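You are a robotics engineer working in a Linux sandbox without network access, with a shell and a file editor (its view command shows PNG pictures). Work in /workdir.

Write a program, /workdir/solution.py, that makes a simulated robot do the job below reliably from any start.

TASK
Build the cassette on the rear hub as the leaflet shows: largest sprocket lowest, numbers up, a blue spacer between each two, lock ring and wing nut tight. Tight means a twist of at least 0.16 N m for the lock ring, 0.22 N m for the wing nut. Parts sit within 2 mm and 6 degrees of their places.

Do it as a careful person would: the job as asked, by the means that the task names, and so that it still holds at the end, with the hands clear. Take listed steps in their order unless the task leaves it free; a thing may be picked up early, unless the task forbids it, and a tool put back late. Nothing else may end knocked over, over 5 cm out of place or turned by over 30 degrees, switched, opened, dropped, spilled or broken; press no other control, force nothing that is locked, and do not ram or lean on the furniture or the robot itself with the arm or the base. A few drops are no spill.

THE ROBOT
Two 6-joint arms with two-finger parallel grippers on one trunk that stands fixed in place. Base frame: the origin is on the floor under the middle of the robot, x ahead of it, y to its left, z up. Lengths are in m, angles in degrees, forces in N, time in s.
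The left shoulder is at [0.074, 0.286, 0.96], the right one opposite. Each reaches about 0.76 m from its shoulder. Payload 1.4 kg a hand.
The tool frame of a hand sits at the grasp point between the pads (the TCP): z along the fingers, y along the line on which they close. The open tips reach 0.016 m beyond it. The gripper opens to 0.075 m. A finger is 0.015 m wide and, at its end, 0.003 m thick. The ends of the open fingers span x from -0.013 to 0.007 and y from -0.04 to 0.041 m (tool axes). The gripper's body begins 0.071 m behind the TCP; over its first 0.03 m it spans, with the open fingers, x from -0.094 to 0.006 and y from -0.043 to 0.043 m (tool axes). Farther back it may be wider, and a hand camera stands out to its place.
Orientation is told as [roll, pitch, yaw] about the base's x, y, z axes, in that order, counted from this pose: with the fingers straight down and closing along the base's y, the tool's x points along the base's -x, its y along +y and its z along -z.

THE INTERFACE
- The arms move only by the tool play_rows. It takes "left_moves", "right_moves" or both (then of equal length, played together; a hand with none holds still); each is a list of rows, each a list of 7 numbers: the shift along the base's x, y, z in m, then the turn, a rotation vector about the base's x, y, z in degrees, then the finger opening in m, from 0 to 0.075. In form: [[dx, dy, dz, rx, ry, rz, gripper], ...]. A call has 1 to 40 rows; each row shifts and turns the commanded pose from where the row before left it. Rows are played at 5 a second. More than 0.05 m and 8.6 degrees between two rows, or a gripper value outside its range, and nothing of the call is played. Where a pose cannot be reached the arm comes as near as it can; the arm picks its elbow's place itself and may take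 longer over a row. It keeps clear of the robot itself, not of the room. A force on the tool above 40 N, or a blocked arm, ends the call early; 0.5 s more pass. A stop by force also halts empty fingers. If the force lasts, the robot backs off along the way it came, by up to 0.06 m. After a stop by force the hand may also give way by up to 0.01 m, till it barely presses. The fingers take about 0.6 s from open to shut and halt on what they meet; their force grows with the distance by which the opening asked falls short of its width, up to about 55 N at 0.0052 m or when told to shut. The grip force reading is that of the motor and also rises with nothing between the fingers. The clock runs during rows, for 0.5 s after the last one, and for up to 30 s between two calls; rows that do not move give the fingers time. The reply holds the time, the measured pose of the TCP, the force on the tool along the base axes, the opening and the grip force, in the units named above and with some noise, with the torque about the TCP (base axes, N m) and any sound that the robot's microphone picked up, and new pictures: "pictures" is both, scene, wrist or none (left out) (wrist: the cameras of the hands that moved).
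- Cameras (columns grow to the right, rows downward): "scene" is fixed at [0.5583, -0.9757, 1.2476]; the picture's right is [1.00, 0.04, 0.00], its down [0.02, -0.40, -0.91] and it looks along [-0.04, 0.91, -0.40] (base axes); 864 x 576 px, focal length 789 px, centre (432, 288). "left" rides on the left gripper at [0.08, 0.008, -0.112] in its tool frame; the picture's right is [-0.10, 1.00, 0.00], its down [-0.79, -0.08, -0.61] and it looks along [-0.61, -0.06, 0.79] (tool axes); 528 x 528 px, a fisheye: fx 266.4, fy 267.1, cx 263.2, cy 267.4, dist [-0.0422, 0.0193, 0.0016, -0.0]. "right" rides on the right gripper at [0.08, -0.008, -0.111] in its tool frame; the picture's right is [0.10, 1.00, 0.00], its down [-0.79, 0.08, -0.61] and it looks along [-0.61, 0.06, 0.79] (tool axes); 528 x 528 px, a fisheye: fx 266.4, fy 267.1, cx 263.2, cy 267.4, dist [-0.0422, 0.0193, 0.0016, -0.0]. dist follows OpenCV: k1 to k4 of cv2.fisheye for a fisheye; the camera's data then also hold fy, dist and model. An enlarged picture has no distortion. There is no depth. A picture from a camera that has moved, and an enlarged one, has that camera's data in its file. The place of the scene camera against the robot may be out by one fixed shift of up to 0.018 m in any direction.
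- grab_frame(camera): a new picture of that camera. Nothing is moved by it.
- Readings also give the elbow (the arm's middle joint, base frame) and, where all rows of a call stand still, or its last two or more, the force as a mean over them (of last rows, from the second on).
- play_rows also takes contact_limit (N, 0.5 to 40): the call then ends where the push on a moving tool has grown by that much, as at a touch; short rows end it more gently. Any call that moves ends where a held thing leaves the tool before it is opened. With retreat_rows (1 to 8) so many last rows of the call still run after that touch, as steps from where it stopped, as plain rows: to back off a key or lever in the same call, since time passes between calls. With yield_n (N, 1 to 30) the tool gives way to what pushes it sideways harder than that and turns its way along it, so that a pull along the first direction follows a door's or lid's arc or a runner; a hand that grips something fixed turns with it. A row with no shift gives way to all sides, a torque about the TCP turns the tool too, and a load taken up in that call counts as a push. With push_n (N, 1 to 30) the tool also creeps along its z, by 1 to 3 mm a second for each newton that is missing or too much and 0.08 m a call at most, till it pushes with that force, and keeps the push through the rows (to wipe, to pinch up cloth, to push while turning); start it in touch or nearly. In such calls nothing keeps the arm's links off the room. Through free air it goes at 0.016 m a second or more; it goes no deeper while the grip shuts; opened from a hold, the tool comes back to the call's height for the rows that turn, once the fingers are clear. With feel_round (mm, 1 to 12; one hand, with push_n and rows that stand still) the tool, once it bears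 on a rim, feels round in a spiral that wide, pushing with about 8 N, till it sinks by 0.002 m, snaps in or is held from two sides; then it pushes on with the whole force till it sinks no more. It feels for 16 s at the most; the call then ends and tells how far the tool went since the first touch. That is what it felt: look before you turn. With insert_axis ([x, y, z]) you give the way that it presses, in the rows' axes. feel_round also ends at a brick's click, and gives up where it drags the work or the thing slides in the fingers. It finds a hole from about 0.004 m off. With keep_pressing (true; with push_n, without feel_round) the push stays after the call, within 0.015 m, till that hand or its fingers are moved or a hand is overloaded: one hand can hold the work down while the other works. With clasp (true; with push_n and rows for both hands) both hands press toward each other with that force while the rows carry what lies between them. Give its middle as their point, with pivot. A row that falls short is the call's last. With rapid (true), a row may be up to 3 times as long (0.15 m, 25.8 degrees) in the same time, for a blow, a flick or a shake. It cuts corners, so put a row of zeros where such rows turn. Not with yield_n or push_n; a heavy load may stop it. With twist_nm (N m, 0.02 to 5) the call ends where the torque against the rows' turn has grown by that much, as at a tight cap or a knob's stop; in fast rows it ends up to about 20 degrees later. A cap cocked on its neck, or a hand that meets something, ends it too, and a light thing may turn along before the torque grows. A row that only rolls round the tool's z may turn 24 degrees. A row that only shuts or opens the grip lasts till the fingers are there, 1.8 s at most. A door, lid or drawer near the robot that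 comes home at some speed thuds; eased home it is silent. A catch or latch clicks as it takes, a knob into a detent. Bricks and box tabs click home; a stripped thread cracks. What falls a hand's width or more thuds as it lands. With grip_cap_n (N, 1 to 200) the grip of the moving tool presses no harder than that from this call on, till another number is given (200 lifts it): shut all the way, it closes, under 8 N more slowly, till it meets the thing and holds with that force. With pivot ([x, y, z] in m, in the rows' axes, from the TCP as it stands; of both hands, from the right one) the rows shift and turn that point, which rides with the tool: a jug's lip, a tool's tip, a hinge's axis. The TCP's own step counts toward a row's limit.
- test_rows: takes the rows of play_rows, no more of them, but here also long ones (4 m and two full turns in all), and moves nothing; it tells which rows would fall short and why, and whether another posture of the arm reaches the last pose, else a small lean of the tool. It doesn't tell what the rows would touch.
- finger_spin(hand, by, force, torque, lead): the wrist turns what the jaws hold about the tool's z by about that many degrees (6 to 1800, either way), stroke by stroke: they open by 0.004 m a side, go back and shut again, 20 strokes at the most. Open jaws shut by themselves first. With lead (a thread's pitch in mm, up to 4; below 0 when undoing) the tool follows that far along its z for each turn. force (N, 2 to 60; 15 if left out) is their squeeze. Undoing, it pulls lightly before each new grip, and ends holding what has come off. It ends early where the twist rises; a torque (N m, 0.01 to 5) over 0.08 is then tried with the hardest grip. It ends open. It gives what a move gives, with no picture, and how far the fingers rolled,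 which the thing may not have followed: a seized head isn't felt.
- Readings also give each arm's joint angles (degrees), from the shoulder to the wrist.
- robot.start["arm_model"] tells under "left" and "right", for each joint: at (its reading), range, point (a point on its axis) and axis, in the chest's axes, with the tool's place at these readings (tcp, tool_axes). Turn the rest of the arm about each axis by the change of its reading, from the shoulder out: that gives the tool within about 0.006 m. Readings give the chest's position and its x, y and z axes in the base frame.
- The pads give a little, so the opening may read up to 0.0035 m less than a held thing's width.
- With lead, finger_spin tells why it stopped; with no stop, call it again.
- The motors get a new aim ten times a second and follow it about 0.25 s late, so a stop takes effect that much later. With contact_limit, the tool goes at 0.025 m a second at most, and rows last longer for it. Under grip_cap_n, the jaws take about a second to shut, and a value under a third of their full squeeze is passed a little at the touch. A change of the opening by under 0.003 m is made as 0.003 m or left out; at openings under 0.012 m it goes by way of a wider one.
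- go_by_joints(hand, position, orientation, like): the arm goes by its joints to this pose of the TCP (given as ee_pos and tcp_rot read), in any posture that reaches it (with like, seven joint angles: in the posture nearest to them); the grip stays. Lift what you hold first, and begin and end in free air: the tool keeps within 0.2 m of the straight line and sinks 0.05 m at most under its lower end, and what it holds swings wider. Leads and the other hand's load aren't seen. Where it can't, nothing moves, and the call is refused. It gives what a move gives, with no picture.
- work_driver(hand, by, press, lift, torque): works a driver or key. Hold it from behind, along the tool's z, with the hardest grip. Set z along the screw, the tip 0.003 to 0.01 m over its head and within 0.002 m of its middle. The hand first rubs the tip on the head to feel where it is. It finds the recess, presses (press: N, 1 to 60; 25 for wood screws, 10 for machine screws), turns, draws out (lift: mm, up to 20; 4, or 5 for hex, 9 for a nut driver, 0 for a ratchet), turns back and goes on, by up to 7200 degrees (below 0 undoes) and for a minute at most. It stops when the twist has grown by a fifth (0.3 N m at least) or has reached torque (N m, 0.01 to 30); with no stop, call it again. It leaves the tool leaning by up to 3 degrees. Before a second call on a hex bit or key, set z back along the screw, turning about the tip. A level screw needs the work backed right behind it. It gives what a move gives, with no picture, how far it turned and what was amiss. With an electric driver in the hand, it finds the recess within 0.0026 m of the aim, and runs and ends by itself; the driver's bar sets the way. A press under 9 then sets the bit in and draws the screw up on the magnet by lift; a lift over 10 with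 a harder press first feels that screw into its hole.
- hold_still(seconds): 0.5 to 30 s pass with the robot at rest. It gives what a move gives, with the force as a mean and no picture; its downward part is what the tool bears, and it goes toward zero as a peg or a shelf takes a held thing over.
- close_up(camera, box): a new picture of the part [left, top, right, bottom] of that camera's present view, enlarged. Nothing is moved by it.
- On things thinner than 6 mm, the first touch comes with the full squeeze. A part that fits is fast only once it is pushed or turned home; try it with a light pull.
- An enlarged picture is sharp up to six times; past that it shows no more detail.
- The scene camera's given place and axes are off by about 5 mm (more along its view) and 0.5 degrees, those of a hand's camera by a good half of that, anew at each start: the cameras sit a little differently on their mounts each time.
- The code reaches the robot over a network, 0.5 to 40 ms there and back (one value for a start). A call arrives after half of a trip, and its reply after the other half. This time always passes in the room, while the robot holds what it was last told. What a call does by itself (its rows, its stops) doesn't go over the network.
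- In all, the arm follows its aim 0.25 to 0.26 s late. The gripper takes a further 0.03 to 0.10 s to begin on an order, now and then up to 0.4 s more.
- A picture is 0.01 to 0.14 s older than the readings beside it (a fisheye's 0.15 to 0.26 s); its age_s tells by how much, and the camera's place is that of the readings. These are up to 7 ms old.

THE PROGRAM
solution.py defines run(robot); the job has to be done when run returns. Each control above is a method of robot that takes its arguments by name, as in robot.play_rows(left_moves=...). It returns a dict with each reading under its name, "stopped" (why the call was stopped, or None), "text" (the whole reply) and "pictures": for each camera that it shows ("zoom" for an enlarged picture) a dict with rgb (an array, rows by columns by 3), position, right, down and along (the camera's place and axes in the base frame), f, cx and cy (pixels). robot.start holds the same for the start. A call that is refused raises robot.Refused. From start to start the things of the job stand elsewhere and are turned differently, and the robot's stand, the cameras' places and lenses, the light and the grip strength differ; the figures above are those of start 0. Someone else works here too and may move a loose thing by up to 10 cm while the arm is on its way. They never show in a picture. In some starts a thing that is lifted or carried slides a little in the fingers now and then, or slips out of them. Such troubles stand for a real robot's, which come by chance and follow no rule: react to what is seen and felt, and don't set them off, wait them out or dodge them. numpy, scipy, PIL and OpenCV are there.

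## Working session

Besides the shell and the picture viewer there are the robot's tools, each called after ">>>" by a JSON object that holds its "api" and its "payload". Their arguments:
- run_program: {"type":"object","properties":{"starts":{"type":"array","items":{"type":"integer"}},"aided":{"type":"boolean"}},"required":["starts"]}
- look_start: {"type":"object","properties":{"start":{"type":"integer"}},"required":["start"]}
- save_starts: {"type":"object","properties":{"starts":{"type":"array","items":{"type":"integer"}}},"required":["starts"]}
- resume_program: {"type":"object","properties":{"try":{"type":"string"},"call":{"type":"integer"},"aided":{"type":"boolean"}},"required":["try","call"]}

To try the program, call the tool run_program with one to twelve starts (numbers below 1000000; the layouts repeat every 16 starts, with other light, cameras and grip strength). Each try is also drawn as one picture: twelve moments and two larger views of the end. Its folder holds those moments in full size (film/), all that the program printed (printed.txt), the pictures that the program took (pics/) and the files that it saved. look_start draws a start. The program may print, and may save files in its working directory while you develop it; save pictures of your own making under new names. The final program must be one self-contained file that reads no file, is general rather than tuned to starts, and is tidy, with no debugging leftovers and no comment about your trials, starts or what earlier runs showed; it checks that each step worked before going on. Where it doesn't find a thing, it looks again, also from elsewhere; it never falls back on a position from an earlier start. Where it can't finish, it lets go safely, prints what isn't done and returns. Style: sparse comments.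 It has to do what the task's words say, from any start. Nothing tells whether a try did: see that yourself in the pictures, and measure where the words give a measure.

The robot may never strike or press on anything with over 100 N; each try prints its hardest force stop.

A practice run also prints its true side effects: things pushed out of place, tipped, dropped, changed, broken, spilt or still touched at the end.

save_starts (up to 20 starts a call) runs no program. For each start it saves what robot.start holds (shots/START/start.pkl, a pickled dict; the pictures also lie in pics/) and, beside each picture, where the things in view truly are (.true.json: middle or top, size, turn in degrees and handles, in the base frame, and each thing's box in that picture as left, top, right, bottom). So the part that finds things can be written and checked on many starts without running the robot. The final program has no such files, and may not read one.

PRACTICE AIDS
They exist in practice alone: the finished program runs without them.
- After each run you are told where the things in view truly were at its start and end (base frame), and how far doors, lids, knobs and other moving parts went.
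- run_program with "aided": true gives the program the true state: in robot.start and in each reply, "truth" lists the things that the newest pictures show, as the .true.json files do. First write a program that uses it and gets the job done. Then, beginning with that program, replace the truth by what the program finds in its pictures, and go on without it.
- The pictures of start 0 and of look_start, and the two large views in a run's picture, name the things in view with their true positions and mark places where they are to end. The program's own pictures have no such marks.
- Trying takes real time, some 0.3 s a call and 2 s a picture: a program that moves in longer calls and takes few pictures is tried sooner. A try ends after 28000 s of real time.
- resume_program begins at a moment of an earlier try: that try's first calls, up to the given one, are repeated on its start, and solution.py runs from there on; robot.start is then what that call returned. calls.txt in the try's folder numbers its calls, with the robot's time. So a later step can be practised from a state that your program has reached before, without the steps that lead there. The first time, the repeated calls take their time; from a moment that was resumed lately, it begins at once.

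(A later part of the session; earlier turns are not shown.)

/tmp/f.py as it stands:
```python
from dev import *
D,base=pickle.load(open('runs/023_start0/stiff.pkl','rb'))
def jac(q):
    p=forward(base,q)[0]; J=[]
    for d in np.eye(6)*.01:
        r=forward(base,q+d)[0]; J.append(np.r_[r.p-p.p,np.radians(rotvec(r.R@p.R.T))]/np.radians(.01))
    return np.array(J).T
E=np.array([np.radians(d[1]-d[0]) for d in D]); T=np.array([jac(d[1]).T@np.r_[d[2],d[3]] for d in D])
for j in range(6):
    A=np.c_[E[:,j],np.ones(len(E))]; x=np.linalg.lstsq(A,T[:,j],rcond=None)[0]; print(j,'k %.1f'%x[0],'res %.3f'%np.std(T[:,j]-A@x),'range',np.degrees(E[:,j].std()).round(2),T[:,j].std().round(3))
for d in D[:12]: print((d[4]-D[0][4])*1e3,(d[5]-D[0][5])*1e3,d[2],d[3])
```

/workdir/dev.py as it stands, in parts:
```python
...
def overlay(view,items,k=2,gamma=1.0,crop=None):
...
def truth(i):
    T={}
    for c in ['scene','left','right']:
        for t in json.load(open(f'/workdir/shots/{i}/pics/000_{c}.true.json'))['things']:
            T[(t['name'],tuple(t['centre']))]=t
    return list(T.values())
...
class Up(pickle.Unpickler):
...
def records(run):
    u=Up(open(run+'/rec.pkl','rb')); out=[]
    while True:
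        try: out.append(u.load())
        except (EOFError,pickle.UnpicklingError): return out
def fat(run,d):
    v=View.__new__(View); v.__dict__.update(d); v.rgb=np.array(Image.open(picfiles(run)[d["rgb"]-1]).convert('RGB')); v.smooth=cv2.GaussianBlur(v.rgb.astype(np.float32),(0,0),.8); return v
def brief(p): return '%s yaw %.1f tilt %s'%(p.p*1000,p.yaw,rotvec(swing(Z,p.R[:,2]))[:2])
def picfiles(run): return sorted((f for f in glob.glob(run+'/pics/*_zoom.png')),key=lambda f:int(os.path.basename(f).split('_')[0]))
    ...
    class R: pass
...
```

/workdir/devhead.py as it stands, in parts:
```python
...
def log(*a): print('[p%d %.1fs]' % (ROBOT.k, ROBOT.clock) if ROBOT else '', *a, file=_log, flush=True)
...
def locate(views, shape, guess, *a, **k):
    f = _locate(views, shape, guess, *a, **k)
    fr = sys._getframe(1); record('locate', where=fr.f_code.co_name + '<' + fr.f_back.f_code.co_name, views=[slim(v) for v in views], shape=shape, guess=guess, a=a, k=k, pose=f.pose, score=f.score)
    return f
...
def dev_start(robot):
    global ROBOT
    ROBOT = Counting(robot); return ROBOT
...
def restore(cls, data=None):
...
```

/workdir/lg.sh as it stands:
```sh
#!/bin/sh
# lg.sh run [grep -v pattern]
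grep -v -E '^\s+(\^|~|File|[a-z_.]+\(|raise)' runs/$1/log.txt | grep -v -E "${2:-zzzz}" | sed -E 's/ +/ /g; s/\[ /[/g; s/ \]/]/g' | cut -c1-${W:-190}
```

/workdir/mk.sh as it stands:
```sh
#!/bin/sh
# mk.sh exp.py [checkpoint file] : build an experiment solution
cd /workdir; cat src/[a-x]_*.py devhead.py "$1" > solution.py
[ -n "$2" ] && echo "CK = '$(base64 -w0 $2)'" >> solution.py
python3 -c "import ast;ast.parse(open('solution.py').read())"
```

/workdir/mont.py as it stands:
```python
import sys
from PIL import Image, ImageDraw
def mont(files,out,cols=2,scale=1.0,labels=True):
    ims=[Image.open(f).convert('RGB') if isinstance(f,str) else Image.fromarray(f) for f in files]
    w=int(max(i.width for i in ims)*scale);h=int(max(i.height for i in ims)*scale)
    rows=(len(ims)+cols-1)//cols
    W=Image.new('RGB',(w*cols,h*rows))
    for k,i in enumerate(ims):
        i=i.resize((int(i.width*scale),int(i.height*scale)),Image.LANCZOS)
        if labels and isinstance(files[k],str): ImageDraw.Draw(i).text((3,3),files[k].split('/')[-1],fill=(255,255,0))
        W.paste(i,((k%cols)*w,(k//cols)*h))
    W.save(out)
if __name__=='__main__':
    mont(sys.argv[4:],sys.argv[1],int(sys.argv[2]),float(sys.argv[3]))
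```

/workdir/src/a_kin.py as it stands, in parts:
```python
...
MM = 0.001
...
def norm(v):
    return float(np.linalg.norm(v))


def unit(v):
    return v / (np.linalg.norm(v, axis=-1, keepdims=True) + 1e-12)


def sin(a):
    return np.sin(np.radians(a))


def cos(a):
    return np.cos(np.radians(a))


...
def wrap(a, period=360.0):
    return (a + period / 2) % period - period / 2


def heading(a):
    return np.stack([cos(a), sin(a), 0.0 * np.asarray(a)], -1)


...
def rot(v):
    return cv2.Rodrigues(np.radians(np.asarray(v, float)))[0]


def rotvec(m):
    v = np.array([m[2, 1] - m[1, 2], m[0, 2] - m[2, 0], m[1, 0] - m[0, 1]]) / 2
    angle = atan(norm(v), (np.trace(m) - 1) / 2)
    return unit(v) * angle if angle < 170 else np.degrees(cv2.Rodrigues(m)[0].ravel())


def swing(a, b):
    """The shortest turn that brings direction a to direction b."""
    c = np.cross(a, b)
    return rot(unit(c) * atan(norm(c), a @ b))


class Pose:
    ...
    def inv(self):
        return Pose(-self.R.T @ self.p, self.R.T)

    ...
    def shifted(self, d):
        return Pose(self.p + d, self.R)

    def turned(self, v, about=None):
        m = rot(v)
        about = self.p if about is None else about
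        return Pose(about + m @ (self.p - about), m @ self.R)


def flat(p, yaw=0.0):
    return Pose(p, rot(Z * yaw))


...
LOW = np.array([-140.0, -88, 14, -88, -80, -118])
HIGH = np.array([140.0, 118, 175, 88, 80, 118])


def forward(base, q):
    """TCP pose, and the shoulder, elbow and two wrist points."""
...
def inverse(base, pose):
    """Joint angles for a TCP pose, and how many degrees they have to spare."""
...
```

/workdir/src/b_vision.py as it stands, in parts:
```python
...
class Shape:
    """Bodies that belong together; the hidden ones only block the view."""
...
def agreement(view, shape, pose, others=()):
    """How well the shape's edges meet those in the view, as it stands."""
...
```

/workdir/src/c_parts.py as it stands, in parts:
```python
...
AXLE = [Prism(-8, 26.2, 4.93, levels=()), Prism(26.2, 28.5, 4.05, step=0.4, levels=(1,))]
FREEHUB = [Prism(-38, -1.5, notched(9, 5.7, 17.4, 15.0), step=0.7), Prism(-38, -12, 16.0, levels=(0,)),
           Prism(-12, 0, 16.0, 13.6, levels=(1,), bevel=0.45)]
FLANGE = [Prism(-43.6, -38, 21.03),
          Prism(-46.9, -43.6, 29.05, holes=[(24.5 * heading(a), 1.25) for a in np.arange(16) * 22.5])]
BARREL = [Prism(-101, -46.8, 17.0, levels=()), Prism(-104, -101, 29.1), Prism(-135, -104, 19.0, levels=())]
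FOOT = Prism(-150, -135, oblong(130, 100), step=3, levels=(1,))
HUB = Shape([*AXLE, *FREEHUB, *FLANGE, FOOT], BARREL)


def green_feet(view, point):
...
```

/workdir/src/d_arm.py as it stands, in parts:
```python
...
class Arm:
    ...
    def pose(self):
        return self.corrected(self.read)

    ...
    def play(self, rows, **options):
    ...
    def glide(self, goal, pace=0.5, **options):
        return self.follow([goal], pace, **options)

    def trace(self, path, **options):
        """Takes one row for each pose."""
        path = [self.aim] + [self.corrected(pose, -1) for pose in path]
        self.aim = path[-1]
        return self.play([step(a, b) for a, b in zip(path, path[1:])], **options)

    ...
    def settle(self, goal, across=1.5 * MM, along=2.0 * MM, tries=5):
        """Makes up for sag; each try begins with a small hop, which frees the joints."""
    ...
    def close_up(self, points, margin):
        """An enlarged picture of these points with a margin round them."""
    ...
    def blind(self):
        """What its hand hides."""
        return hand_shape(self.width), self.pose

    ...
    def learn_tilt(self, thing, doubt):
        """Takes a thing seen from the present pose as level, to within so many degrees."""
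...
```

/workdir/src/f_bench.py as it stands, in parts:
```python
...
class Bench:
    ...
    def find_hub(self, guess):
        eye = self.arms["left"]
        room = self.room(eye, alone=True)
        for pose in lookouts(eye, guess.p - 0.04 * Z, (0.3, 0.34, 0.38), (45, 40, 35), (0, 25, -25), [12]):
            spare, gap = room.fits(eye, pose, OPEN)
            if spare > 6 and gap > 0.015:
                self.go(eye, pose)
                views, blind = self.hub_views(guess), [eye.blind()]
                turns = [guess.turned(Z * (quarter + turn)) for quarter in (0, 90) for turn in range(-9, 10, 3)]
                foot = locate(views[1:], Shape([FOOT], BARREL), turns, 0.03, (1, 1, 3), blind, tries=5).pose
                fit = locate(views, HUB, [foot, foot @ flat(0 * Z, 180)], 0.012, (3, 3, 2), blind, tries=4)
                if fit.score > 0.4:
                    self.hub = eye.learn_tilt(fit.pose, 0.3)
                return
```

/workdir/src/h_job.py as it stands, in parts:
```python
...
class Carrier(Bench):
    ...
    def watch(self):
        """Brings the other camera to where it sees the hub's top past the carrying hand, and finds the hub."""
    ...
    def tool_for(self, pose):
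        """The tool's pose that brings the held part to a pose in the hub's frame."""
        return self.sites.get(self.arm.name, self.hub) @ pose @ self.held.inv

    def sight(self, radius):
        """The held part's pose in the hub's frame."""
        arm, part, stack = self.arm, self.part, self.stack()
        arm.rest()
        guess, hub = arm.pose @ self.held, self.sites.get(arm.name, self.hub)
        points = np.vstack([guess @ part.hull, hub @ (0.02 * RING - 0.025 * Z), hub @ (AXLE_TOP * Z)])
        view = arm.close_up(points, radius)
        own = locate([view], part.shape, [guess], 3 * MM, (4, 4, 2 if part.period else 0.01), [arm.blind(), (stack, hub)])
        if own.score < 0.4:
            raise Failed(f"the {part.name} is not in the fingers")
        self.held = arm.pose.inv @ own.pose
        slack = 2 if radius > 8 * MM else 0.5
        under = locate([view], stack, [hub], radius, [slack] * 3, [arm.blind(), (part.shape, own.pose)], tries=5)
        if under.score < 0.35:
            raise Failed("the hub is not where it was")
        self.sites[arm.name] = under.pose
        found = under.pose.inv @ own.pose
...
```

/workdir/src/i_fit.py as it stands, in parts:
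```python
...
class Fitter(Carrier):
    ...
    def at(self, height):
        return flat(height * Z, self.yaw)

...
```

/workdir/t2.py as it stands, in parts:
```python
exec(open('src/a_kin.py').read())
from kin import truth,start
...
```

```bash
cd /workdir && cat >> /tmp/f.py <<'EOF'
print('----')
k=np.arange(len(D))%8>0
J=jac(D[1][1]); out=heading(D[1][1][0]); side=np.cross(Z,out); B=np.array([out,side,Z])
print('q',D[1][1]); print(B@J[:3])
print('mean err deg pressed',np.degrees(E[k].mean(0)),'free',np.degrees(E[~k].mean(0)))
dev=np.array([B@(d[5]-d[4]) for d in D])*1e3
A=np.c_[dev,np.ones(len(dev))]
for j in range(6):
    x=np.linalg.lstsq(A,np.degrees(E[:,j]),rcond=None)[0]; print(j,x*100)
for K in ([80,80,80,10,10,10],[80,80,80,40,10,15],[80,80,80,20,10,10]):
    C=B@J[:3]@np.diag(1/np.array(K))@J[:3].T@B.T*1e3; print(K,C.round(2).tolist())
    print('   predicted err per mm',(np.degrees(np.diag(1/np.array(K))@J[:3].T@B.T@np.linalg.inv(C))*100).round(1).T.tolist())
EOF
python3 - < /tmp/f.py | sed -n '/----/,$p'
```

```text
----
q [ 35.91  36.45  82.27  13.84 -12.62  12.13]
[[ 0.03 -0.05 -0.26 -0.19  0.02  0.01]
 [ 0.57 -0.    0.    0.    0.16  0.04]
 [ 0.   -0.55 -0.39 -0.15 -0.02  0.  ]]
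mean err deg pressed [ 0.11 -0.05 -0.41 -1.2  -0.44 -0.13] free [ 0.01 -0.01  0.4  -0.35 -0.1  -0.04]
0 [ 1.58  9.42 -1.1  10.56]
1 [ 14.75   1.31 -12.26 -12.02]
2 [-15.2   -5.05   1.96  33.86]
3 [-13.18   8.67   0.52 -43.18]
4 [ -5.35   1.25   4.38 -36.02]
5 [ 1.61  7.86 -3.22 -0.7 ]
[80, 80, 80, 10, 10, 10] [[4.64, 0.58, 4.36], [0.58, 6.9, -0.3], [4.36, -0.3, 7.82]]
   predicted err per mm [[-1.1, 8.8, -1.3, -29.7, 3.4, 2.2], [6.0, -1.2, -0.0, 2.8, 13.2, 3.3], [0.9, -9.9, -2.8, 5.9, -2.7, -1.1]]
[80, 80, 80, 40, 10, 15] [[1.85, 0.56, 2.24], [0.56, 6.84, -0.3], [2.24, -0.3, 6.21]]
   predicted err per mm [[-2.1, 11.3, -8.5, -20.5, 6.3, 3.5], [6.2, -1.4, 0.6, 1.9, 13.1, 2.0], [1.0, -10.4, -1.4, 4.1, -3.3, -1.1]]
[80, 80, 80, 20, 10, 10] [[2.78, 0.58, 2.95], [0.58, 6.9, -0.3], [2.95, -0.3, 6.75]]
   predicted err per mm [[-1.6, 9.8, -4.3, -25.8, 4.5, 3.5], [6.1, -1.3, 0.3, 2.4, 13.1, 3.1], [1.0, -10.1, -2.2, 5.1, -3.0, -1.3]]
```

```bash
cd /workdir && python3 - <<'EOF'
from dev import *
ims=[]
for s in (0,7,2):
    f=picfiles(f'runs/022_start{s}')[-1]; ims.append(cv2.resize((255*(np.array(Image.open(f).convert('RGB'))/255.)**.7).astype(np.uint8)[::-1,::-1],(450,450),interpolation=cv2.INTER_AREA))
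mont(ims,'/tmp/m.png',3,1)
EOF
```

```text
(no output)
```

View /tmp/m.png

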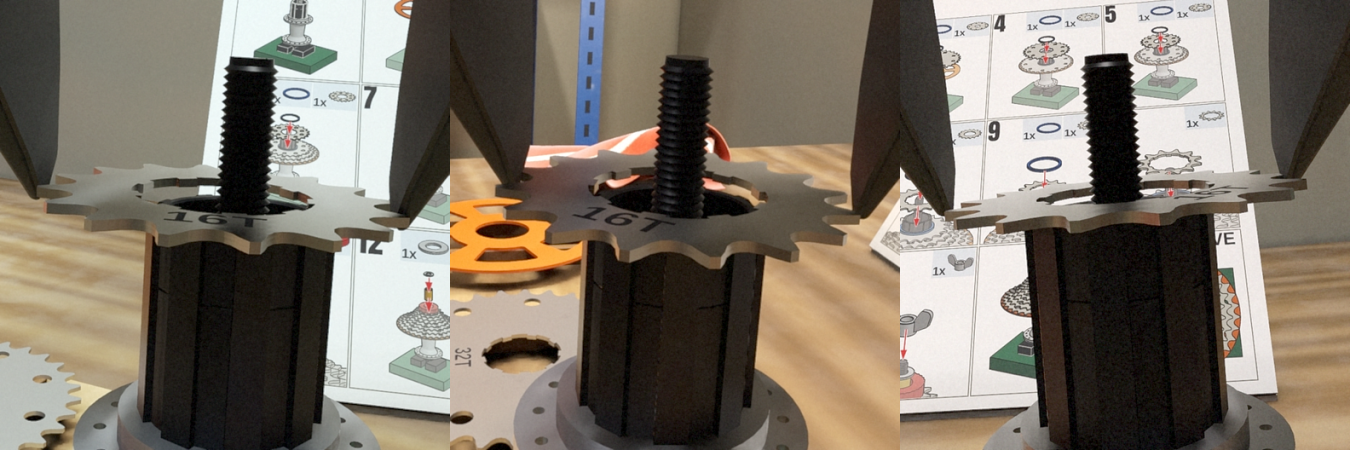

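```bash
cd /workdir && cat > /tmp/f.py <<'EOF'
from dev import *
for s in (0,7,2):
    run=f'runs/022_start{s}'; R=[r for r in records(run) if r['tag']=='locate']; r=R[-1]; v=fat(run,r['views'][0]); g=r['guess'][0]; oth=r['a'][2]
    hub=oth[1][1]; tool=oth[0][1]; c=g.inv.R@tool.R[:,1]
    f=locate([v],r['shape'],[g@Pose(R=rot(c*a)) for a in range(-20,21,4)],4*MM,(4,4,2),oth[:1],tries=8)
    h=locate([v],oth[1][0],[hub],8*MM,(1,1,1),[oth[0],(r['shape'],f.pose)],tries=8)
    print(s,'%.2f %.2f'%(f.score,h.score),brief(h.pose.inv@f.pose),'| slip',brief(g.inv@f.pose),'| close',hub.R.T@tool.R[:,1],'along',hub.R.T@tool.R[:,2],'site',(hub.inv@h.pose).p*1e3)
EOF
python3 - < /tmp/f.py; ./lg.sh 022_start0 | tail -8 | head -5
```

```text
0 0.31 0.67 [ 5.24 -3.33 -0.94] yaw -160.2 tilt [2.46 0.76] | slip [ 0.02 -0.22 -1.08] yaw -0.2 tilt [-4.9  -0.55] | close [0.94 0.35 0.01] along [ 0.26 -0.67 -0.7 ] site [-0.59  0.14 -0.55]
7 0.32 0.70 [-3.51  1.69  1.11] yaw 40.7 tilt [0.78 1.44] | slip [ 0.56 -1.15  0.87] yaw 0.1 tilt [-0.42  0.01] | close [-0.49 -0.87 -0.  ] along [-0.58  0.33 -0.74] site [ 1.28  1.42 -0.59]
2 0.80 0.65 [1.96 8.54 0.16] yaw 40.7 tilt [-0.87 -0.83] | slip [ 0.18 -0.63 -0.06] yaw -0.0 tilt [-3.07  2.29] | close [-1. -0.  0.] along [-0.    0.78 -0.63] site [ 0.59  0.41 -0.63]
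[p66 83.0s] CK 110 brought
[p67 85.4s] own 0.85 0.69 [-2.46 -5.02 16.88] yaw -160.1 tilt [-0.92 0.13] slip [0. 0.37 0.11] site [0.49 1.09 -0.02] [-0.3 -0.2 0.5]
[p67 88.4s] settle 0 [0. -0.29 -2.02 -0.51 -0.08 0.32]
[p67 90.3s] settle 1 [0.6 -0.79 -0.02 -0.23 0. -0.21]
[p68 95.8s] Traceback (most recent call last):
```

```bash
cd /workdir && python3 - <<'EOF'
s=open('src/a_kin.py').read()
s+='''

def bent(base, pose, force):
    """Where to send the TCP so that, held at this pose, it exerts this force."""
    q = inverse(base, pose)[0]
    levers = np.array([forward(base, q + d)[0].p - forward(base, q - d)[0].p for d in np.eye(6)]) / np.radians(2)
    return forward(base, q + np.degrees(levers @ force / STIFFNESS))[0]
'''
s=s.replace('HIGH = np.array([140.0, 118, 175, 88, 80, 118])\n','HIGH = np.array([140.0, 118, 175, 88, 80, 118])\nSTIFFNESS = np.array([80.0, 80, 80, 30, 12, 12])\n')
open('src/a_kin.py','w').write(s)
s=open('src/h_job.py').read()
s=s.replace('''own = locate([view], part.shape, [guess], 3 * MM, (4, 4, 2 if part.period else 0.01), [arm.blind(), (stack, hub)])
''','''slack, others = (4, 4, 2 if part.period else 0.01), [arm.blind(), (stack, hub)]
        own = locate([view], part.shape, [guess], 3 * MM, slack, others)
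        if own.score < 0.6:
            swung = [guess.turned(a * arm.pose.R[:, 1]) for a in range(-15, 16, 3)]
            own = max(own, locate([view], part.shape, swung, 4 * MM, slack, others, tries=8), key=lambda fit: fit.score)
''')
open('src/h_job.py','w').write(s)
EOF
cat > exp/e11.py <<'EOF'
def ramp(*keys):
    out=[]; last=np.array(keys[0],float)
    for *v,n in keys[1:]:
        out+=list(np.linspace(last,v,n+1)[1:]); last=np.array(v,float)
    return np.array(out)
def run(robot):
    robot=dev_start(robot); b=restore(Fitter); arm=b.arm
    try:
        b.watch(); eye=b.eye
        along=(b.at(0)@b.hold.tool).R[:,2]; out=unit(along*[1,1,0]); side=np.cross(Z,out); B=np.array([out,side,Z])
        def P(low,o,z,t,pull,down,s=0):
            R=b.sites[arm.name].R
            return bent(arm.base,b.tool_for(b.at(z*MM).shifted(MM*(o*low+s*side)).turned(t*np.cross(Z,low))),R@(-pull*low-down*Z))
        def see(tag):
            h=b.held; r=b.sight(5*MM); tl=B@rotvec(swing(Z,r.R[:,2])); eye.close_up(b.watched[eye.name].p,.03)
            log('RES',tag,B@r.p*1e3,'yaw %.1f'%wrap(r.yaw-b.yaw),'tilt',tl[:2],'slip %.1f'%norm(rotvec((h.inv@b.held).R)),B@b.hub.R.T@arm.force)
        for sign in (1,-1):
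            low=sign*out
            arm.settle(P(low,3,6,7,0,0)); see('above'); arm.settle(P(low,3,5,7,0,0))
            arm.trace([P(low,*k) for k in ramp((3,5,7,0,0),(3,0,7,0,0,2),(3,0,7,0,2,3))]); see('down')
            arm.trace([P(low,*k) for k in ramp((3,0,7,0,2),(0,0,7,0,2,3),(0,0,7,2.5,2,3))]); see('drag')
            arm.trace([P(low,*k) for k in ramp((0,0,7,2.5,2),(0,-1,3,2.5,2,4))]); see('half')
            arm.trace([P(low,*k) for k in ramp((0,-1,3,2.5,2),(0,-2,0,2,2,3))]); see('level')
            arm.trace([P(low,*k) for k in ramp((0,-2,0,2,2),(0,-6,0,0,1,4))]); see('relax')
            arm.glide(P(low,0,10,0,0,0),.25)
    except Exception: log(traceback.format_exc())
EOF
./mk.sh exp/e11.py runs/022_start7/ck_102_brought.pkl
```

```text
(no output)
```

>>> {"api": "resume_program", "payload": {"try": "022_start7", "call": 102}}

```text
start 7: the program ran to its end; ended at 71 s after 0 calls; force stops 0; side effects: cs cog is still touched; picture: runs/024_start7/film.png
truly, at the start (base frame, m): rear hub middle [0.39, 0.15, 0.829], turned -90.0 degrees; spoke guard middle [0.429, 0.489, 0.762], turned -99.0 degrees; thirty-two tooth sprocket middle [0.406, 0.331, 0.762], turned -99.0 degrees; spacer middle [0.424, -0.062, 0.764], turned -92.0 degrees; twenty-eight tooth sprocket middle [0.272, 0.517, 0.762], turned -99.0 degrees; spacer middle [0.421, -0.142, 0.764], turned -92.0 degrees; twenty-four tooth sprocket middle [0.241, 0.355, 0.762], turned -99.0 degrees; spacer middle [0.327, 0.026, 0.764], turned -92.0 degrees; twenty-one tooth sprocket middle [0.509, 0.009, 0.762], turned -92.0 degrees; spacer middle [0.349, -0.045, 0.764], turned -92.0 degrees; eighteen tooth sprocket middle [0.506, -0.221, 0.762], turned -92.0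 degrees; spacer middle [0.355, -0.115, 0.764], turned -92.0 degrees; sixteen tooth sprocket middle [0.512, -0.109, 0.762], turned -92.0 degrees; spacer middle [0.34, -0.184, 0.764], turned -92.0 degrees; fourteen tooth sprocket middle [0.403, 0.022, 0.762], turned -92.0 degrees; spacer middle [0.278, -0.027, 0.764], turned -92.0 degrees
truly, at the end (base frame, m): rear hub middle [0.39, 0.15, 0.829], turned -90.0 degrees; spoke guard middle [0.429, 0.489, 0.762], turned -99.0 degrees; thirty-two tooth sprocket middle [0.406, 0.331, 0.762], turned -99.0 degrees; spacer middle [0.424, -0.062, 0.764], turned -92.0 degrees; twenty-eight tooth sprocket middle [0.272, 0.517, 0.762], turned -99.0 degrees; spacer middle [0.421, -0.142, 0.764], turned -92.0 degrees; twenty-four tooth sprocket middle [0.241, 0.355, 0.762], turned -99.0 degrees; spacer middle [0.327, 0.026, 0.764], turned -92.0 degrees; twenty-one tooth sprocket middle [0.509, 0.009, 0.762], turned -92.0 degrees; spacer middle [0.349, -0.045, 0.764], turned -92.0 degrees; eighteen tooth sprocket middle [0.506, -0.221, 0.762], turned -92.0 degrees; spacer middle [0.355, -0.115, 0.764], turned -92.0 degrees; sixteen tooth sprocket middle [0.394, 0.142, 0.933], turned -52.0 degrees; spacer middle [0.34, -0.184, 0.764], turned -92.0 degrees; fourteen tooth sprocket middle [0.403, 0.022, 0.762], turned -92.0 degrees; spacer middle [0.278, -0.027, 0.764], turned -92.0 degrees
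```

```bash
cd /workdir && W=150 ./lg.sh 024_start7 'settle| own '
```

```text
[p0 0.0s] Traceback (most recent call last):
<run_path>.Failed: there is no place to watch from
```

```bash
cd /workdir && ./mk.sh exp/e11.py runs/022_start0/ck_110_brought.pkl
```

```text
(no output)
```

>>> {"api": "resume_program", "payload": {"try": "022_start0", "call": 110}}

```text
start 0: the program ran to its end; ended at 139 s after 66 calls; force stops 0; side effects: cs cog is still touched; picture: runs/025_start0/film.png
truly, at the start (base frame, m): rear hub middle [0.544, 0.0, 0.829], turned -90.0 degrees; spoke guard middle [0.65, 0.346, 0.762], turned -88.0 degrees; thirty-two tooth sprocket middle [0.655, 0.186, 0.762], turned -88.0 degrees; spacer middle [0.535, -0.211, 0.764], turned -90.0 degrees; twenty-eight tooth sprocket middle [0.49, 0.346, 0.762], turned -88.0 degrees; spacer middle [0.535, -0.291, 0.764], turned -90.0 degrees; twenty-four tooth sprocket middle [0.489, 0.181, 0.762], turned -88.0 degrees; spacer middle [0.435, -0.126, 0.764], turned -90.0 degrees; twenty-one tooth sprocket middle [0.618, -0.137, 0.762], turned -90.0 degrees; spacer middle [0.46, -0.196, 0.764], turned -90.0 degrees; eighteen tooth sprocket middle [0.622, -0.367, 0.762], turned -90.0 degrees; spacer middle [0.468, -0.266, 0.764], turned -90.0 degrees; sixteen tooth sprocket middle [0.625, -0.255, 0.762], turned -90.0 degrees; spacer middle [0.455, -0.336, 0.764], turned -90.0 degrees; fourteen tooth sprocket middle [0.512, -0.127, 0.762], turned -90.0 degrees; spacer middle [0.388, -0.181, 0.764], turned -90.0 degrees
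truly, at the end (base frame, m): rear hub middle [0.544, 0.0, 0.829], turned -90.0 degrees; spoke guard middle [0.65, 0.346, 0.762], turned -88.0 degrees; thirty-two tooth sprocket middle [0.655, 0.186, 0.762], turned -88.0 degrees; spacer middle [0.535, -0.211, 0.764], turned -90.0 degrees; twenty-eight tooth sprocket middle [0.49, 0.346, 0.762], turned -88.0 degrees; spacer middle [0.535, -0.291, 0.764], turned -90.0 degrees; twenty-four tooth sprocket middle [0.489, 0.181, 0.762], turned -88.0 degrees; spacer middle [0.435, -0.126, 0.764], turned -90.0 degrees; twenty-one tooth sprocket middle [0.618, -0.137, 0.762], turned -90.0 degrees; spacer middle [0.46, -0.196, 0.764], turned -90.0 degrees; eighteen tooth sprocket middle [0.622, -0.367, 0.762], turned -90.0 degrees; spacer middle [0.468, -0.266, 0.764], turned -90.0 degrees; sixteen tooth sprocket middle [0.546, -0.001, 0.896], turned -70.0 degrees; spacer middle [0.455, -0.336, 0.764], turned -90.0 degrees; fourteen tooth sprocket middle [0.512, -0.127, 0.762], turned -90.0 degrees; spacer middle [0.388, -0.181, 0.764], turned -90.0 degrees
```

```bash
cd /workdir && W=150 ./lg.sh 025_start0 'settle| own '
```

```text
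[p1 89.4s] hub left 0.71 [538.85 -6.94 900.88] yaw 88.6 tilt [0.67 -0.45]
[p3 99.4s] RES above [3.24 2.84 7.82] yaw 0.4 tilt [0.63 8.82] slip 1.7 [2.08 0.9 0.4]
[p5 105.0s] RES down [4.1 -0.85 -0.39] yaw 0.1 tilt [0.05 7.] slip 0.2 [-0.64 0.94 1.41]
[p7 107.7s] RES drag [3.3 -0.79 -0.46] yaw 0.2 tilt [0.26 6.42] slip 0.0 [1.07 1.32 2.21]
[p9 110.0s] RES half [3.03 -0.78 -0.22] yaw 0.0 tilt [0.45 2.48] slip 0.0 [3.07 0.03 3.8]
[p11 112.8s] RES level [2.84 -0.77 0.09] yaw -0.3 tilt [-0.02 0.05] slip 0.6 [2.41 0.26 2.]
[p13 115.8s] RES relax [3.38 -0.71 0.03] yaw -0.4 tilt [0.07 0.16] slip 0.9 [-2.05 -0.49 0.9]
[p15 121.0s] RES above [-4.52 3.05 3.16] yaw 0.5 tilt [-0.38 -5.76] slip 0.6 [1.45 0.89 -0.1]
[p17 125.4s] RES down [-1.46 -0.91 1.67] yaw 0.2 tilt [-0.03 -6.35] slip 0.9 [-1.04 0.02 0.9]
[p19 128.1s] RES drag [4.61 -1.36 0.61] yaw -0.4 tilt [-0.28 -0.92] slip 6.4 [-3.95 -0.82 0.7]
[p21 130.8s] RES half [3.65 -2.34 0.23] yaw -0.9 tilt [-0.11 -0.31] slip 4.6 [-1.61 0.21 0.]
[p23 134.3s] RES level [1.03 -2.34 -0.08] yaw -0.2 tilt [-0.09 0.12] slip 1.7 [-1.27 0.31 0.2]
[p25 137.7s] RES relax [2.99 -1.88 0.17] yaw -0.2 tilt [0.23 -0.98] slip 0.2 [0.32 -0.01 1.6]
```

```bash
cd /workdir && python3 - <<'EOF'
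from dev import *
F=picfiles('runs/025_start0'); print(len(F))
ims=[cv2.resize(np.rot90((255*(np.array(Image.open(F[k]).convert('RGB'))/255.)**.55).astype(np.uint8),3).copy(),(520,520),interpolation=cv2.INTER_AREA) for k in (4,6,10,16,18,22)]
mont(ims,'/tmp/m.png',3,1)
EOF
```

```text
26
```

View /tmp/m.png

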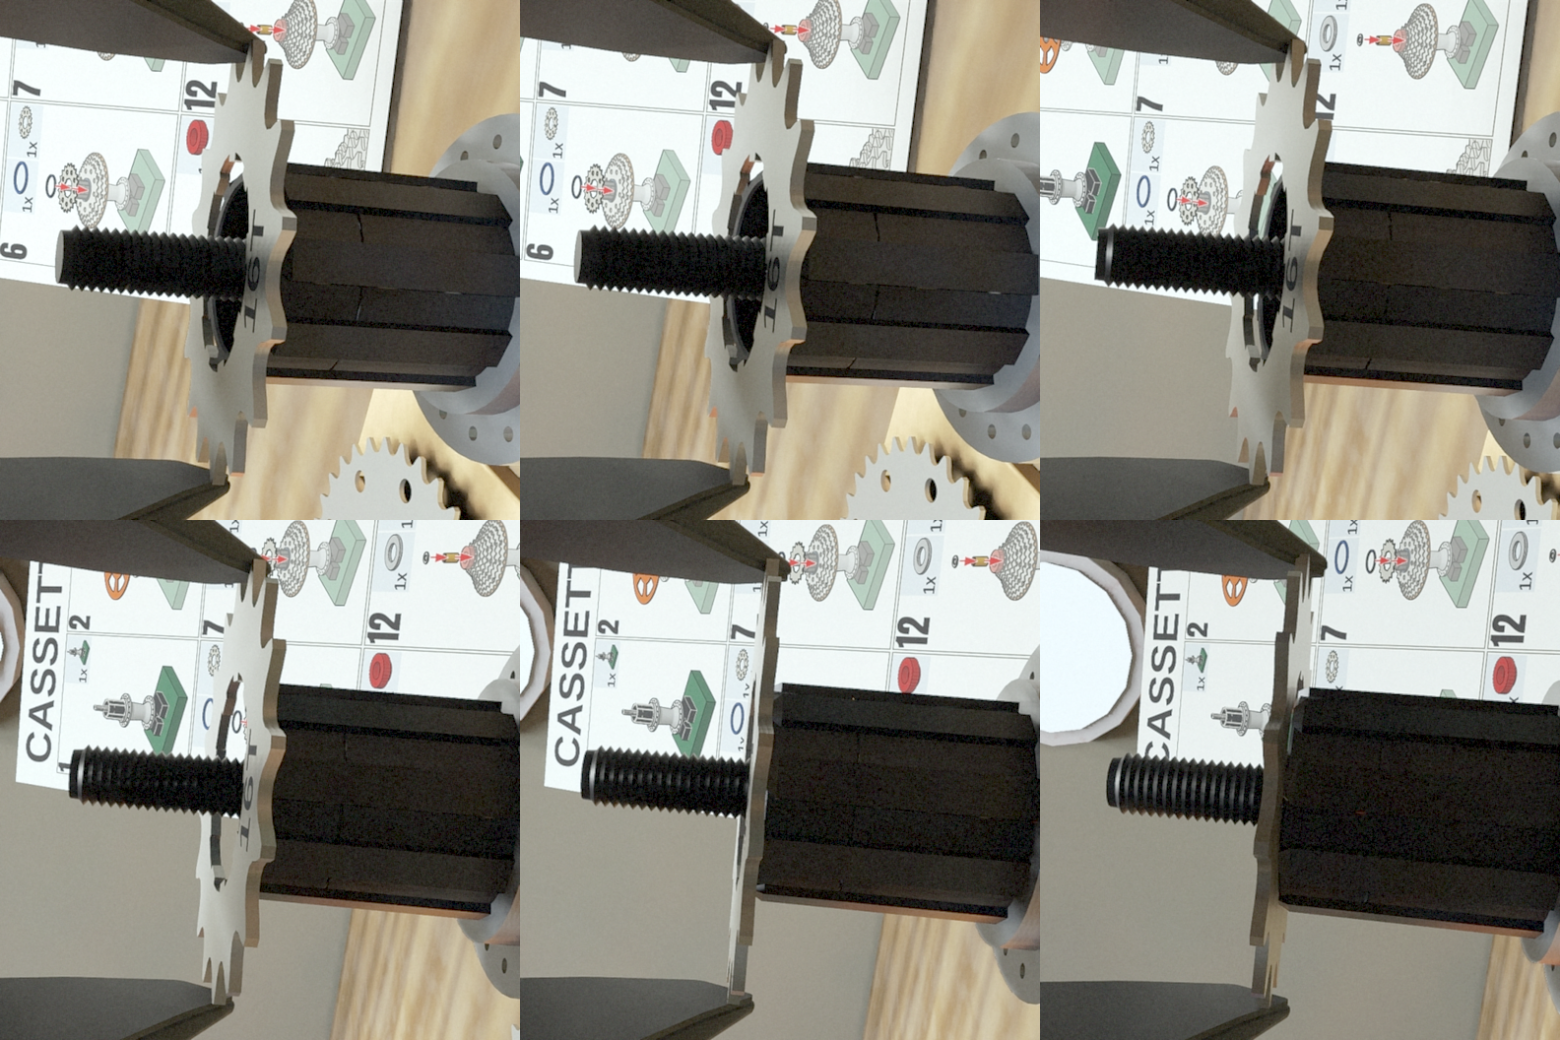

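```bash
cd /workdir && cat > /tmp/f.py <<'EOF'
from dev import *
RIBS=Shape(FREEHUB[:1],[*AXLE,*FREEHUB[1:],*FLANGE])
ims=[]
for run in sorted(glob.glob('runs/017_*')+glob.glob('runs/02[02]_*')):
    st=int(run.split('start')[1]); ty=[t for t in truth(st) if 'hub' in t['name']][0]['yaw']
    R=[r for r in records(run) if r['tag']=='locate' and r['where'].startswith('find_hub') and len(r['views'])==2]
    if not R: continue
    r=R[-1]; v=fat(run,r['views'][0]); p=r['pose']; oth=r['a'][2]
    if abs(wrap(p.yaw-ty))>90: p=p@flat(0*Z,180); bad='FLIPPED'
    else: bad=''
    sc=[agreement(v,RIBS,p@flat(0*Z,a),oth) for a in range(-20,20,5)]
    print(run,'%.2f'%r['score'],'%.1f'%wrap(p.yaw-ty),np.array(sc),bad)
    if run in('runs/022_start0','runs/017_start6'): ims.append(overlay(v,[(RIBS,p,oth)],3,.55,600))
mont(ims,'/tmp/m.png',2,1)
EOF
python3 - < /tmp/f.py
```

```text
runs/017_start0 0.75 -0.4 [0.6  0.59 0.53 0.6  0.7  0.65 0.63 0.61] 
runs/017_start1 0.69 -2.4 [0.53 0.54 0.58 0.62 0.66 0.57 0.49 0.53] 
runs/017_start12 0.71 -2.6 [0.49 0.5  0.54 0.61 0.69 0.59 0.49 0.51] 
runs/017_start13 0.78 -1.4 [0.58 0.6  0.63 0.61 0.73 0.6  0.56 0.59] 
runs/017_start15 0.70 0.3 [0.42 0.45 0.48 0.53 0.62 0.53 0.42 0.38] 
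runs/017_start2 0.74 -1.2 [0.45 0.47 0.51 0.55 0.64 0.56 0.46 0.42] 
runs/017_start3 0.80 0.4 [0.51 0.55 0.59 0.62 0.68 0.54 0.55 0.47] 
runs/017_start4 0.72 1.6 [0.54 0.56 0.62 0.66 0.74 0.63 0.61 0.52] 
runs/017_start6 0.78 -1.9 [0.57 0.59 0.6  0.56 0.7  0.55 0.58 0.58] 
runs/017_start7 0.78 -1.6 [0.52 0.53 0.57 0.62 0.68 0.59 0.48 0.51] 
runs/017_start8 0.79 2.5 [0.55 0.58 0.63 0.66 0.72 0.64 0.55 0.51] 
runs/017_start9 0.75 0.7 [0.55 0.56 0.61 0.65 0.72 0.61 0.49 0.55] 
runs/020_start0 0.76 -0.6 [0.58 0.57 0.51 0.62 0.72 0.65 0.61 0.57] 
runs/020_start2 0.77 -1.1 [0.43 0.49 0.54 0.57 0.69 0.58 0.47 0.41] 
runs/020_start7 0.74 -2.0 [0.5  0.53 0.57 0.62 0.73 0.65 0.52 0.48] 
runs/022_start0 0.72 -0.5 [0.59 0.57 0.52 0.62 0.7  0.65 0.62 0.6 ] FLIPPED
runs/022_start2 0.76 -1.1 [0.43 0.47 0.51 0.57 0.68 0.57 0.47 0.4 ] 
runs/022_start7 0.77 -2.1 [0.56 0.57 0.62 0.66 0.74 0.67 0.57 0.52] 
```

View /tmp/m.png

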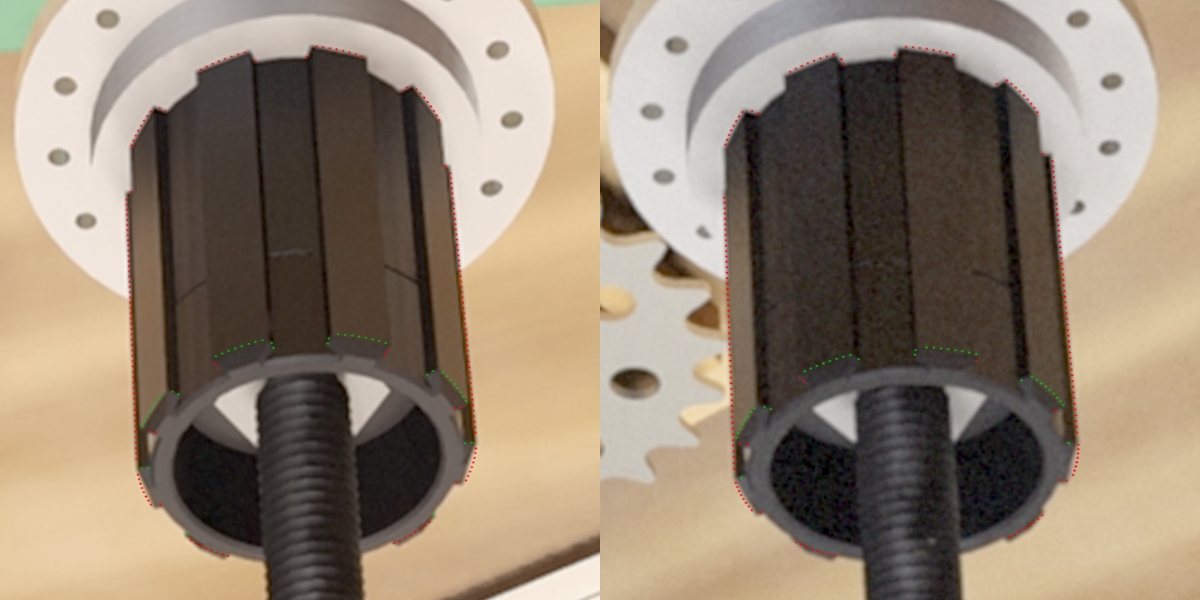

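```bash
cd /workdir && python3 - <<'EOF'
s=open('src/c_parts.py').read()
s=s.replace("HUB = Shape([*AXLE, *FREEHUB, *FLANGE, FOOT], BARREL)\n","HUB = Shape([*AXLE, *FREEHUB, *FLANGE, FOOT], BARREL)\nRIBS = Shape(FREEHUB[:1], [*AXLE, *FREEHUB[1:], *FLANGE])\n")
open('src/c_parts.py','w').write(s)
s=open('src/f_bench.py').read()
s=s.replace('''                fit = locate(views, HUB, [foot, foot @ flat(0 * Z, 180)], 0.012, (3, 3, 2), blind, tries=4)
                if fit.score > 0.4:
                    self.hub = eye.learn_tilt(fit.pose, 0.3)
''','''                fits = [locate(views, HUB, [foot @ flat(0 * Z, a)], 0.012, (3, 3, 2), blind) for a in (0, 180)]
                fit = max(fits, key=lambda fit: fit.score + 2 * agreement(views[0], RIBS, fit.pose, blind))
                if fit.score > 0.4:
                    self.hub = eye.learn_tilt(fit.pose, 0.3)
''')
open('src/f_bench.py','w').write(s)
EOF
cat > exp/e12.py <<'EOF'
def ramp(*keys):
    out=[]; last=np.array(keys[0],float)
    for *v,n in keys[1:]:
        out+=list(np.linspace(last,v,n+1)[1:]); last=np.array(v,float)
    return np.array(out)
def run(robot):
    robot=dev_start(robot); b=restore(Fitter); arm=b.arm
    try:
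        along=(b.at(0)@b.hold.tool).R[:,2]; out=unit(along*[1,1,0]); side=np.cross(Z,out); B=np.array([out,side,Z]); err=0*Z
        def P(low,o,z,t,pull,down,s=0):
            R=b.sites[arm.name].R
            return bent(arm.base,b.tool_for(b.at(z*MM).shifted(MM*(o*low+s*side)+err).turned(t*np.cross(Z,low))),R@(-pull*low-down*Z))
        def see(tag):
            h=b.held; r=b.sight(5*MM); tl=B@rotvec(swing(Z,r.R[:,2]))
            log('RES',tag,B@r.p*1e3,'yaw %.1f'%wrap(r.yaw-b.yaw),'tilt',tl[:2],'slip %.1f'%norm(rotvec((h.inv@b.held).R)),B@b.hub.R.T@arm.force); return r
        for trial in range(4):
          for mode in ('far','near','feel'):
            low=-out if mode=='near' else out
            err=1.5*MM*(out*cos(90*trial)+side*sin(90*trial))
            if mode=='feel':
                arm.settle(P(low,0,4,0,0,0)); t0=robot.clock
                arm.play(np.zeros((3,6)),push_n=3,feel_round=4,insert_axis=[0,0,-1]); arm.aim=arm.read
                log('   %.1fs'%(robot.clock-t0),[l for l in arm.text.split('\n') if 'feel' in l or 'felt' in l or 'sank' in l][:1])
            else:
                arm.settle(P(low,3,6,7,0,0))
                K=ramp((3,5,7,0,0),(3,0,7,0,0,2),(3,0,7,0,2,3),(0,0,7,0,2,3),(0,0,7,2,2,3),(0,-1,3,2,2,4),(0,-2,0,1.5,2,3),(0,-6,0,0,1,4))
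                arm.trace([P(low,*k) for k in K])
            r=see(mode+str(trial)); err=0*Z
            arm.glide(P(low,0,10,0,0,0),.25)
    except Exception: log(traceback.format_exc())
EOF
./mk.sh exp/e12.py runs/022_start7/ck_102_brought.pkl
```

```text
(no output)
```

>>> {"api": "resume_program", "payload": {"try": "022_start7", "call": 102}}

```text
start 7: the program ran to its end; ended at 164 s after 42 calls; force stops 0; side effects: cs cog is still touched; picture: runs/026_start7/film.png
truly, at the start (base frame, m): rear hub middle [0.39, 0.15, 0.829], turned -90.0 degrees; spoke guard middle [0.429, 0.489, 0.762], turned -99.0 degrees; thirty-two tooth sprocket middle [0.406, 0.331, 0.762], turned -99.0 degrees; spacer middle [0.424, -0.062, 0.764], turned -92.0 degrees; twenty-eight tooth sprocket middle [0.272, 0.517, 0.762], turned -99.0 degrees; spacer middle [0.421, -0.142, 0.764], turned -92.0 degrees; twenty-four tooth sprocket middle [0.241, 0.355, 0.762], turned -99.0 degrees; spacer middle [0.327, 0.026, 0.764], turned -92.0 degrees; twenty-one tooth sprocket middle [0.509, 0.009, 0.762], turned -92.0 degrees; spacer middle [0.349, -0.045, 0.764], turned -92.0 degrees; eighteen tooth sprocket middle [0.506, -0.221, 0.762], turned -92.0 degrees; spacer middle [0.355, -0.115, 0.764], turned -92.0 degrees; sixteen tooth sprocket middle [0.512, -0.109, 0.762], turned -92.0 degrees; spacer middle [0.34, -0.184, 0.764], turned -92.0 degrees; fourteen tooth sprocket middle [0.403, 0.022, 0.762], turned -92.0 degrees; spacer middle [0.278, -0.027, 0.764], turned -92.0 degrees
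truly, at the end (base frame, m): rear hub middle [0.39, 0.15, 0.829], turned -90.0 degrees; spoke guard middle [0.429, 0.489, 0.762], turned -99.0 degrees; thirty-two tooth sprocket middle [0.406, 0.331, 0.762], turned -99.0 degrees; twenty-eight tooth sprocket middle [0.272, 0.517, 0.762], turned -99.0 degrees; spacer middle [0.421, -0.142, 0.764], turned -92.0 degrees; twenty-four tooth sprocket middle [0.241, 0.355, 0.762], turned -99.0 degrees; spacer middle [0.327, 0.026, 0.764], turned -92.0 degrees; twenty-one tooth sprocket middle [0.509, 0.009, 0.762], turned -92.0 degrees; spacer middle [0.349, -0.045, 0.764], turned -92.0 degrees; eighteen tooth sprocket middle [0.506, -0.221, 0.762], turned -92.0 degrees; spacer middle [0.355, -0.115, 0.764], turned -92.0 degrees; sixteen tooth sprocket middle [0.394, 0.162, 0.89], turned -50.0 degrees; spacer middle [0.34, -0.184, 0.764], turned -92.0 degrees; fourteen tooth sprocket middle [0.403, 0.022, 0.762], turned -92.0 degrees; spacer middle [0.278, -0.027, 0.764], turned -92.0 degrees; twelve tooth sprocket middle [0.408, -0.225, 0.762], turned -92.0 degrees
```

```bash
cd /workdir && W=250 ./lg.sh 026_start7 'settle| own '
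```

```text
[p1 81.6s] RES far0 [8.21 3.18 -0.27] yaw 0.5 tilt [-0.44 1.69] slip 3.0 [-3.01 0.5 0.41]
[p2 99.9s] RES near0 [-0.74 -0.36 -8.68] yaw 0.3 tilt [0.41 0.96] slip 0.6 [-0.48 0.4 0.4]
[p2 112.8s] STOPPED play_rows stopped in row 3 (right hand): it sank and bears again, or is held from two sides; the commanded pose is now the measured one
[p2 112.8s] 10.8s ['stopped in row 3 (right hand): it sank and bears again, or is held from two sides; the commanded pose is now the measured one']
[p3 113.5s] RES feel0 [10.47 -2.38 -0.74] yaw 0.2 tilt [0.96 4.88] slip 9.6 [0.19 -0.12 1.6]
[p4 126.4s] RES far1 [4.77 4.96 0.65] yaw -0.5 tilt [-0.39 3.93] slip 5.5 [0.4 -0.47 2.3]
[p5 139.9s] RES near1 [-0.48 0.11 -9.24] yaw 1.3 tilt [1.17 0.36] slip 1.3 [-2. -0.76 0.6]
[p5 163.0s] 19.1s []
[p6 163.7s] Traceback (most recent call last):
 r=see(mode+str(trial)); err=0*Z
 h=b.held; r=b.sight(5*MM); tl=B@rotvec(swing(Z,r.R[:,2]))
<run_path>.Failed: the 16-tooth sprocket is not in the fingers
```

```bash
cd /workdir && cat > exp/e13.py <<'EOF'
def ramp(*keys):
    out=[]; last=np.array(keys[0],float)
    for *v,n in keys[1:]:
        out+=list(np.linspace(last,v,n+1)[1:]); last=np.array(v,float)
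    return np.array(out)
def run(robot):
    robot=dev_start(robot); b=restore(Fitter); arm=b.arm
    try:
        along=(b.at(0)@b.hold.tool).R[:,2]; out=unit(along*[1,1,0]); side=np.cross(Z,out); B=np.array([out,side,Z]); err=0*Z; dy=0
        def P(o,z,t,pull,down,s=0,y=0):
            R=b.sites[arm.name].R; low=-out
            return bent(arm.base,b.tool_for(b.at(z*MM).shifted(MM*(o*low+s*side)+err).turned(Z*(y+dy)).turned(t*np.cross(Z,low))),R@(-pull*low-down*Z))
        def see(tag):
            h=b.held; r=b.sight(5*MM); tl=B@rotvec(swing(Z,r.R[:,2]))
            log('RES',tag,B@r.p*1e3,'yaw %.1f'%wrap(r.yaw-b.yaw),'tilt',tl[:2],'slip %.1f'%norm(rotvec((h.inv@b.held).R)),B@b.hub.R.T@arm.force); return r
        for e in ((0,0,0),(2,0,0),(-2,0,0),(0,2,0),(0,-2,0),(0,0,3),(0,0,-3),(0,3.5,0),(0,-3.5,0),(0,0,5),(0,0,-5),(-4,0,0)):
            err=MM*(out*e[0]+side*e[1]); dy=e[2]
            arm.settle(P(3.5,6,7,0,0),2*MM,3*MM)
            K=ramp((3.5,5,7,0,0),(3.5,0,7,0,0,2),(3.5,0,7,0,2,3),(0,0,7,0,2,3),(0,0,7,2,2,3),(0,-1,3,2,2,4),(0,-2,0,1.5,2,3),(0,-6,0,0,1,4))
            arm.trace([P(*k) for k in K])
            r=see(e); err=0*Z; dy=0
            arm.glide(P(0,10,0,0,0),.25)
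    except Exception: log(traceback.format_exc())
EOF
./mk.sh exp/e13.py runs/022_start2/ck_91_brought.pkl
```

```text
(no output)
```

>>> {"api": "resume_program", "payload": {"try": "022_start2", "call": 91}}

```text
start 2: the program ran to its end; ended at 117 s after 36 calls; force stops 0; side effects: cs hub is still touched; cs cog is still touched; cs cog does not stay where it was left; picture: runs/027_start2/film.png
truly, at the start (base frame, m): rear hub middle [0.49, 0.2, 0.829], turned -90.0 degrees; spoke guard middle [0.584, 0.533, 0.762], turned -89.0 degrees; thirty-two tooth sprocket middle [0.587, 0.373, 0.762], turned -89.0 degrees; spacer middle [0.485, -0.011, 0.764], turned -90.0 degrees; twenty-eight tooth sprocket middle [0.425, 0.536, 0.762], turned -89.0 degrees; spacer middle [0.485, -0.091, 0.764], turned -90.0 degrees; twenty-four tooth sprocket middle [0.421, 0.37, 0.762], turned -89.0 degrees; spacer middle [0.385, 0.074, 0.764], turned -90.0 degrees; twenty-one tooth sprocket middle [0.568, 0.063, 0.762], turned -90.0 degrees; spacer middle [0.41, 0.004, 0.764], turned -90.0 degrees; eighteen tooth sprocket middle [0.572, -0.167, 0.762], turned -90.0 degrees; spacer middle [0.418, -0.066, 0.764], turned -90.0 degrees; sixteen tooth sprocket middle [0.575, -0.055, 0.762], turned -90.0 degrees; spacer middle [0.405, -0.136, 0.764], turned -90.0 degrees; fourteen tooth sprocket middle [0.462, 0.073, 0.762], turned -90.0 degrees; spacer middle [0.338, 0.019, 0.764], turned -90.0 degrees
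truly, at the end (base frame, m): rear hub middle [0.49, 0.2, 0.829], turned -90.0 degrees; spoke guard middle [0.584, 0.533, 0.762], turned -89.0 degrees; thirty-two tooth sprocket middle [0.587, 0.373, 0.762], turned -89.0 degrees; spacer middle [0.485, -0.011, 0.764], turned -90.0 degrees; twenty-eight tooth sprocket middle [0.425, 0.536, 0.762], turned -89.0 degrees; spacer middle [0.485, -0.091, 0.764], turned -90.0 degrees; twenty-four tooth sprocket middle [0.421, 0.37, 0.762], turned -89.0 degrees; spacer middle [0.385, 0.074, 0.764], turned -90.0 degrees; twenty-one tooth sprocket middle [0.568, 0.063, 0.762], turned -90.0 degrees; spacer middle [0.41, 0.004, 0.764], turned -90.0 degrees; eighteen tooth sprocket middle [0.572, -0.167, 0.762], turned -90.0 degrees; spacer middle [0.418, -0.066, 0.764], turned -90.0 degrees; sixteen tooth sprocket middle [0.483, 0.204, 0.885], turned -46.0 degrees; spacer middle [0.405, -0.136, 0.764], turned -90.0 degrees; fourteen tooth sprocket middle [0.462, 0.073, 0.762], turned -90.0 degrees; spacer middle [0.338, 0.019, 0.764], turned -90.0 degrees
```

```bash
cd /workdir && W=250 ./lg.sh 027_start2 'settle| own '
```

```text
[p1 70.1s] RES (0, 0, 0) [-0.88 0.24 -7.14] yaw -0.1 tilt [-0. 0.42] slip 0.7 [0.69 0.71 0.2]
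[p2 82.8s] RES (2, 0, 0) [-0.81 -0.02 -9.16] yaw -0.1 tilt [0.37 2.31] slip 1.9 [-0.91 0.58 -0.6]
[p3 90.8s] RES (-2, 0, 0) [-1.26 -0.42 -0.34] yaw -0.2 tilt [0.36 -1.93] slip 0.9 [-2.63 1.75 1.3]
[p4 98.9s] RES (0, 2, 0) [-0.83 0.19 -5.73] yaw -0.2 tilt [0.04 0.95] slip 0.9 [0.4 -0.09 1.3]
[p5 107.0s] RES (0, -2, 0) [-0.78 -0.04 -3.83] yaw 0.3 tilt [0.55 -2.08] slip 1.7 [-1.02 0.98 -0.4]
[p5 115.9s] STOPPED play_rows stopped in row 5 (left hand): the held thing left the tool; the commanded pose is now the measured one
[p6 116.6s] Traceback (most recent call last):
 r=see(e); err=0*Z; dy=0
 h=b.held; r=b.sight(5*MM); tl=B@rotvec(swing(Z,r.R[:,2]))
<run_path>.Failed: the 16-tooth sprocket is not in the fingers
```

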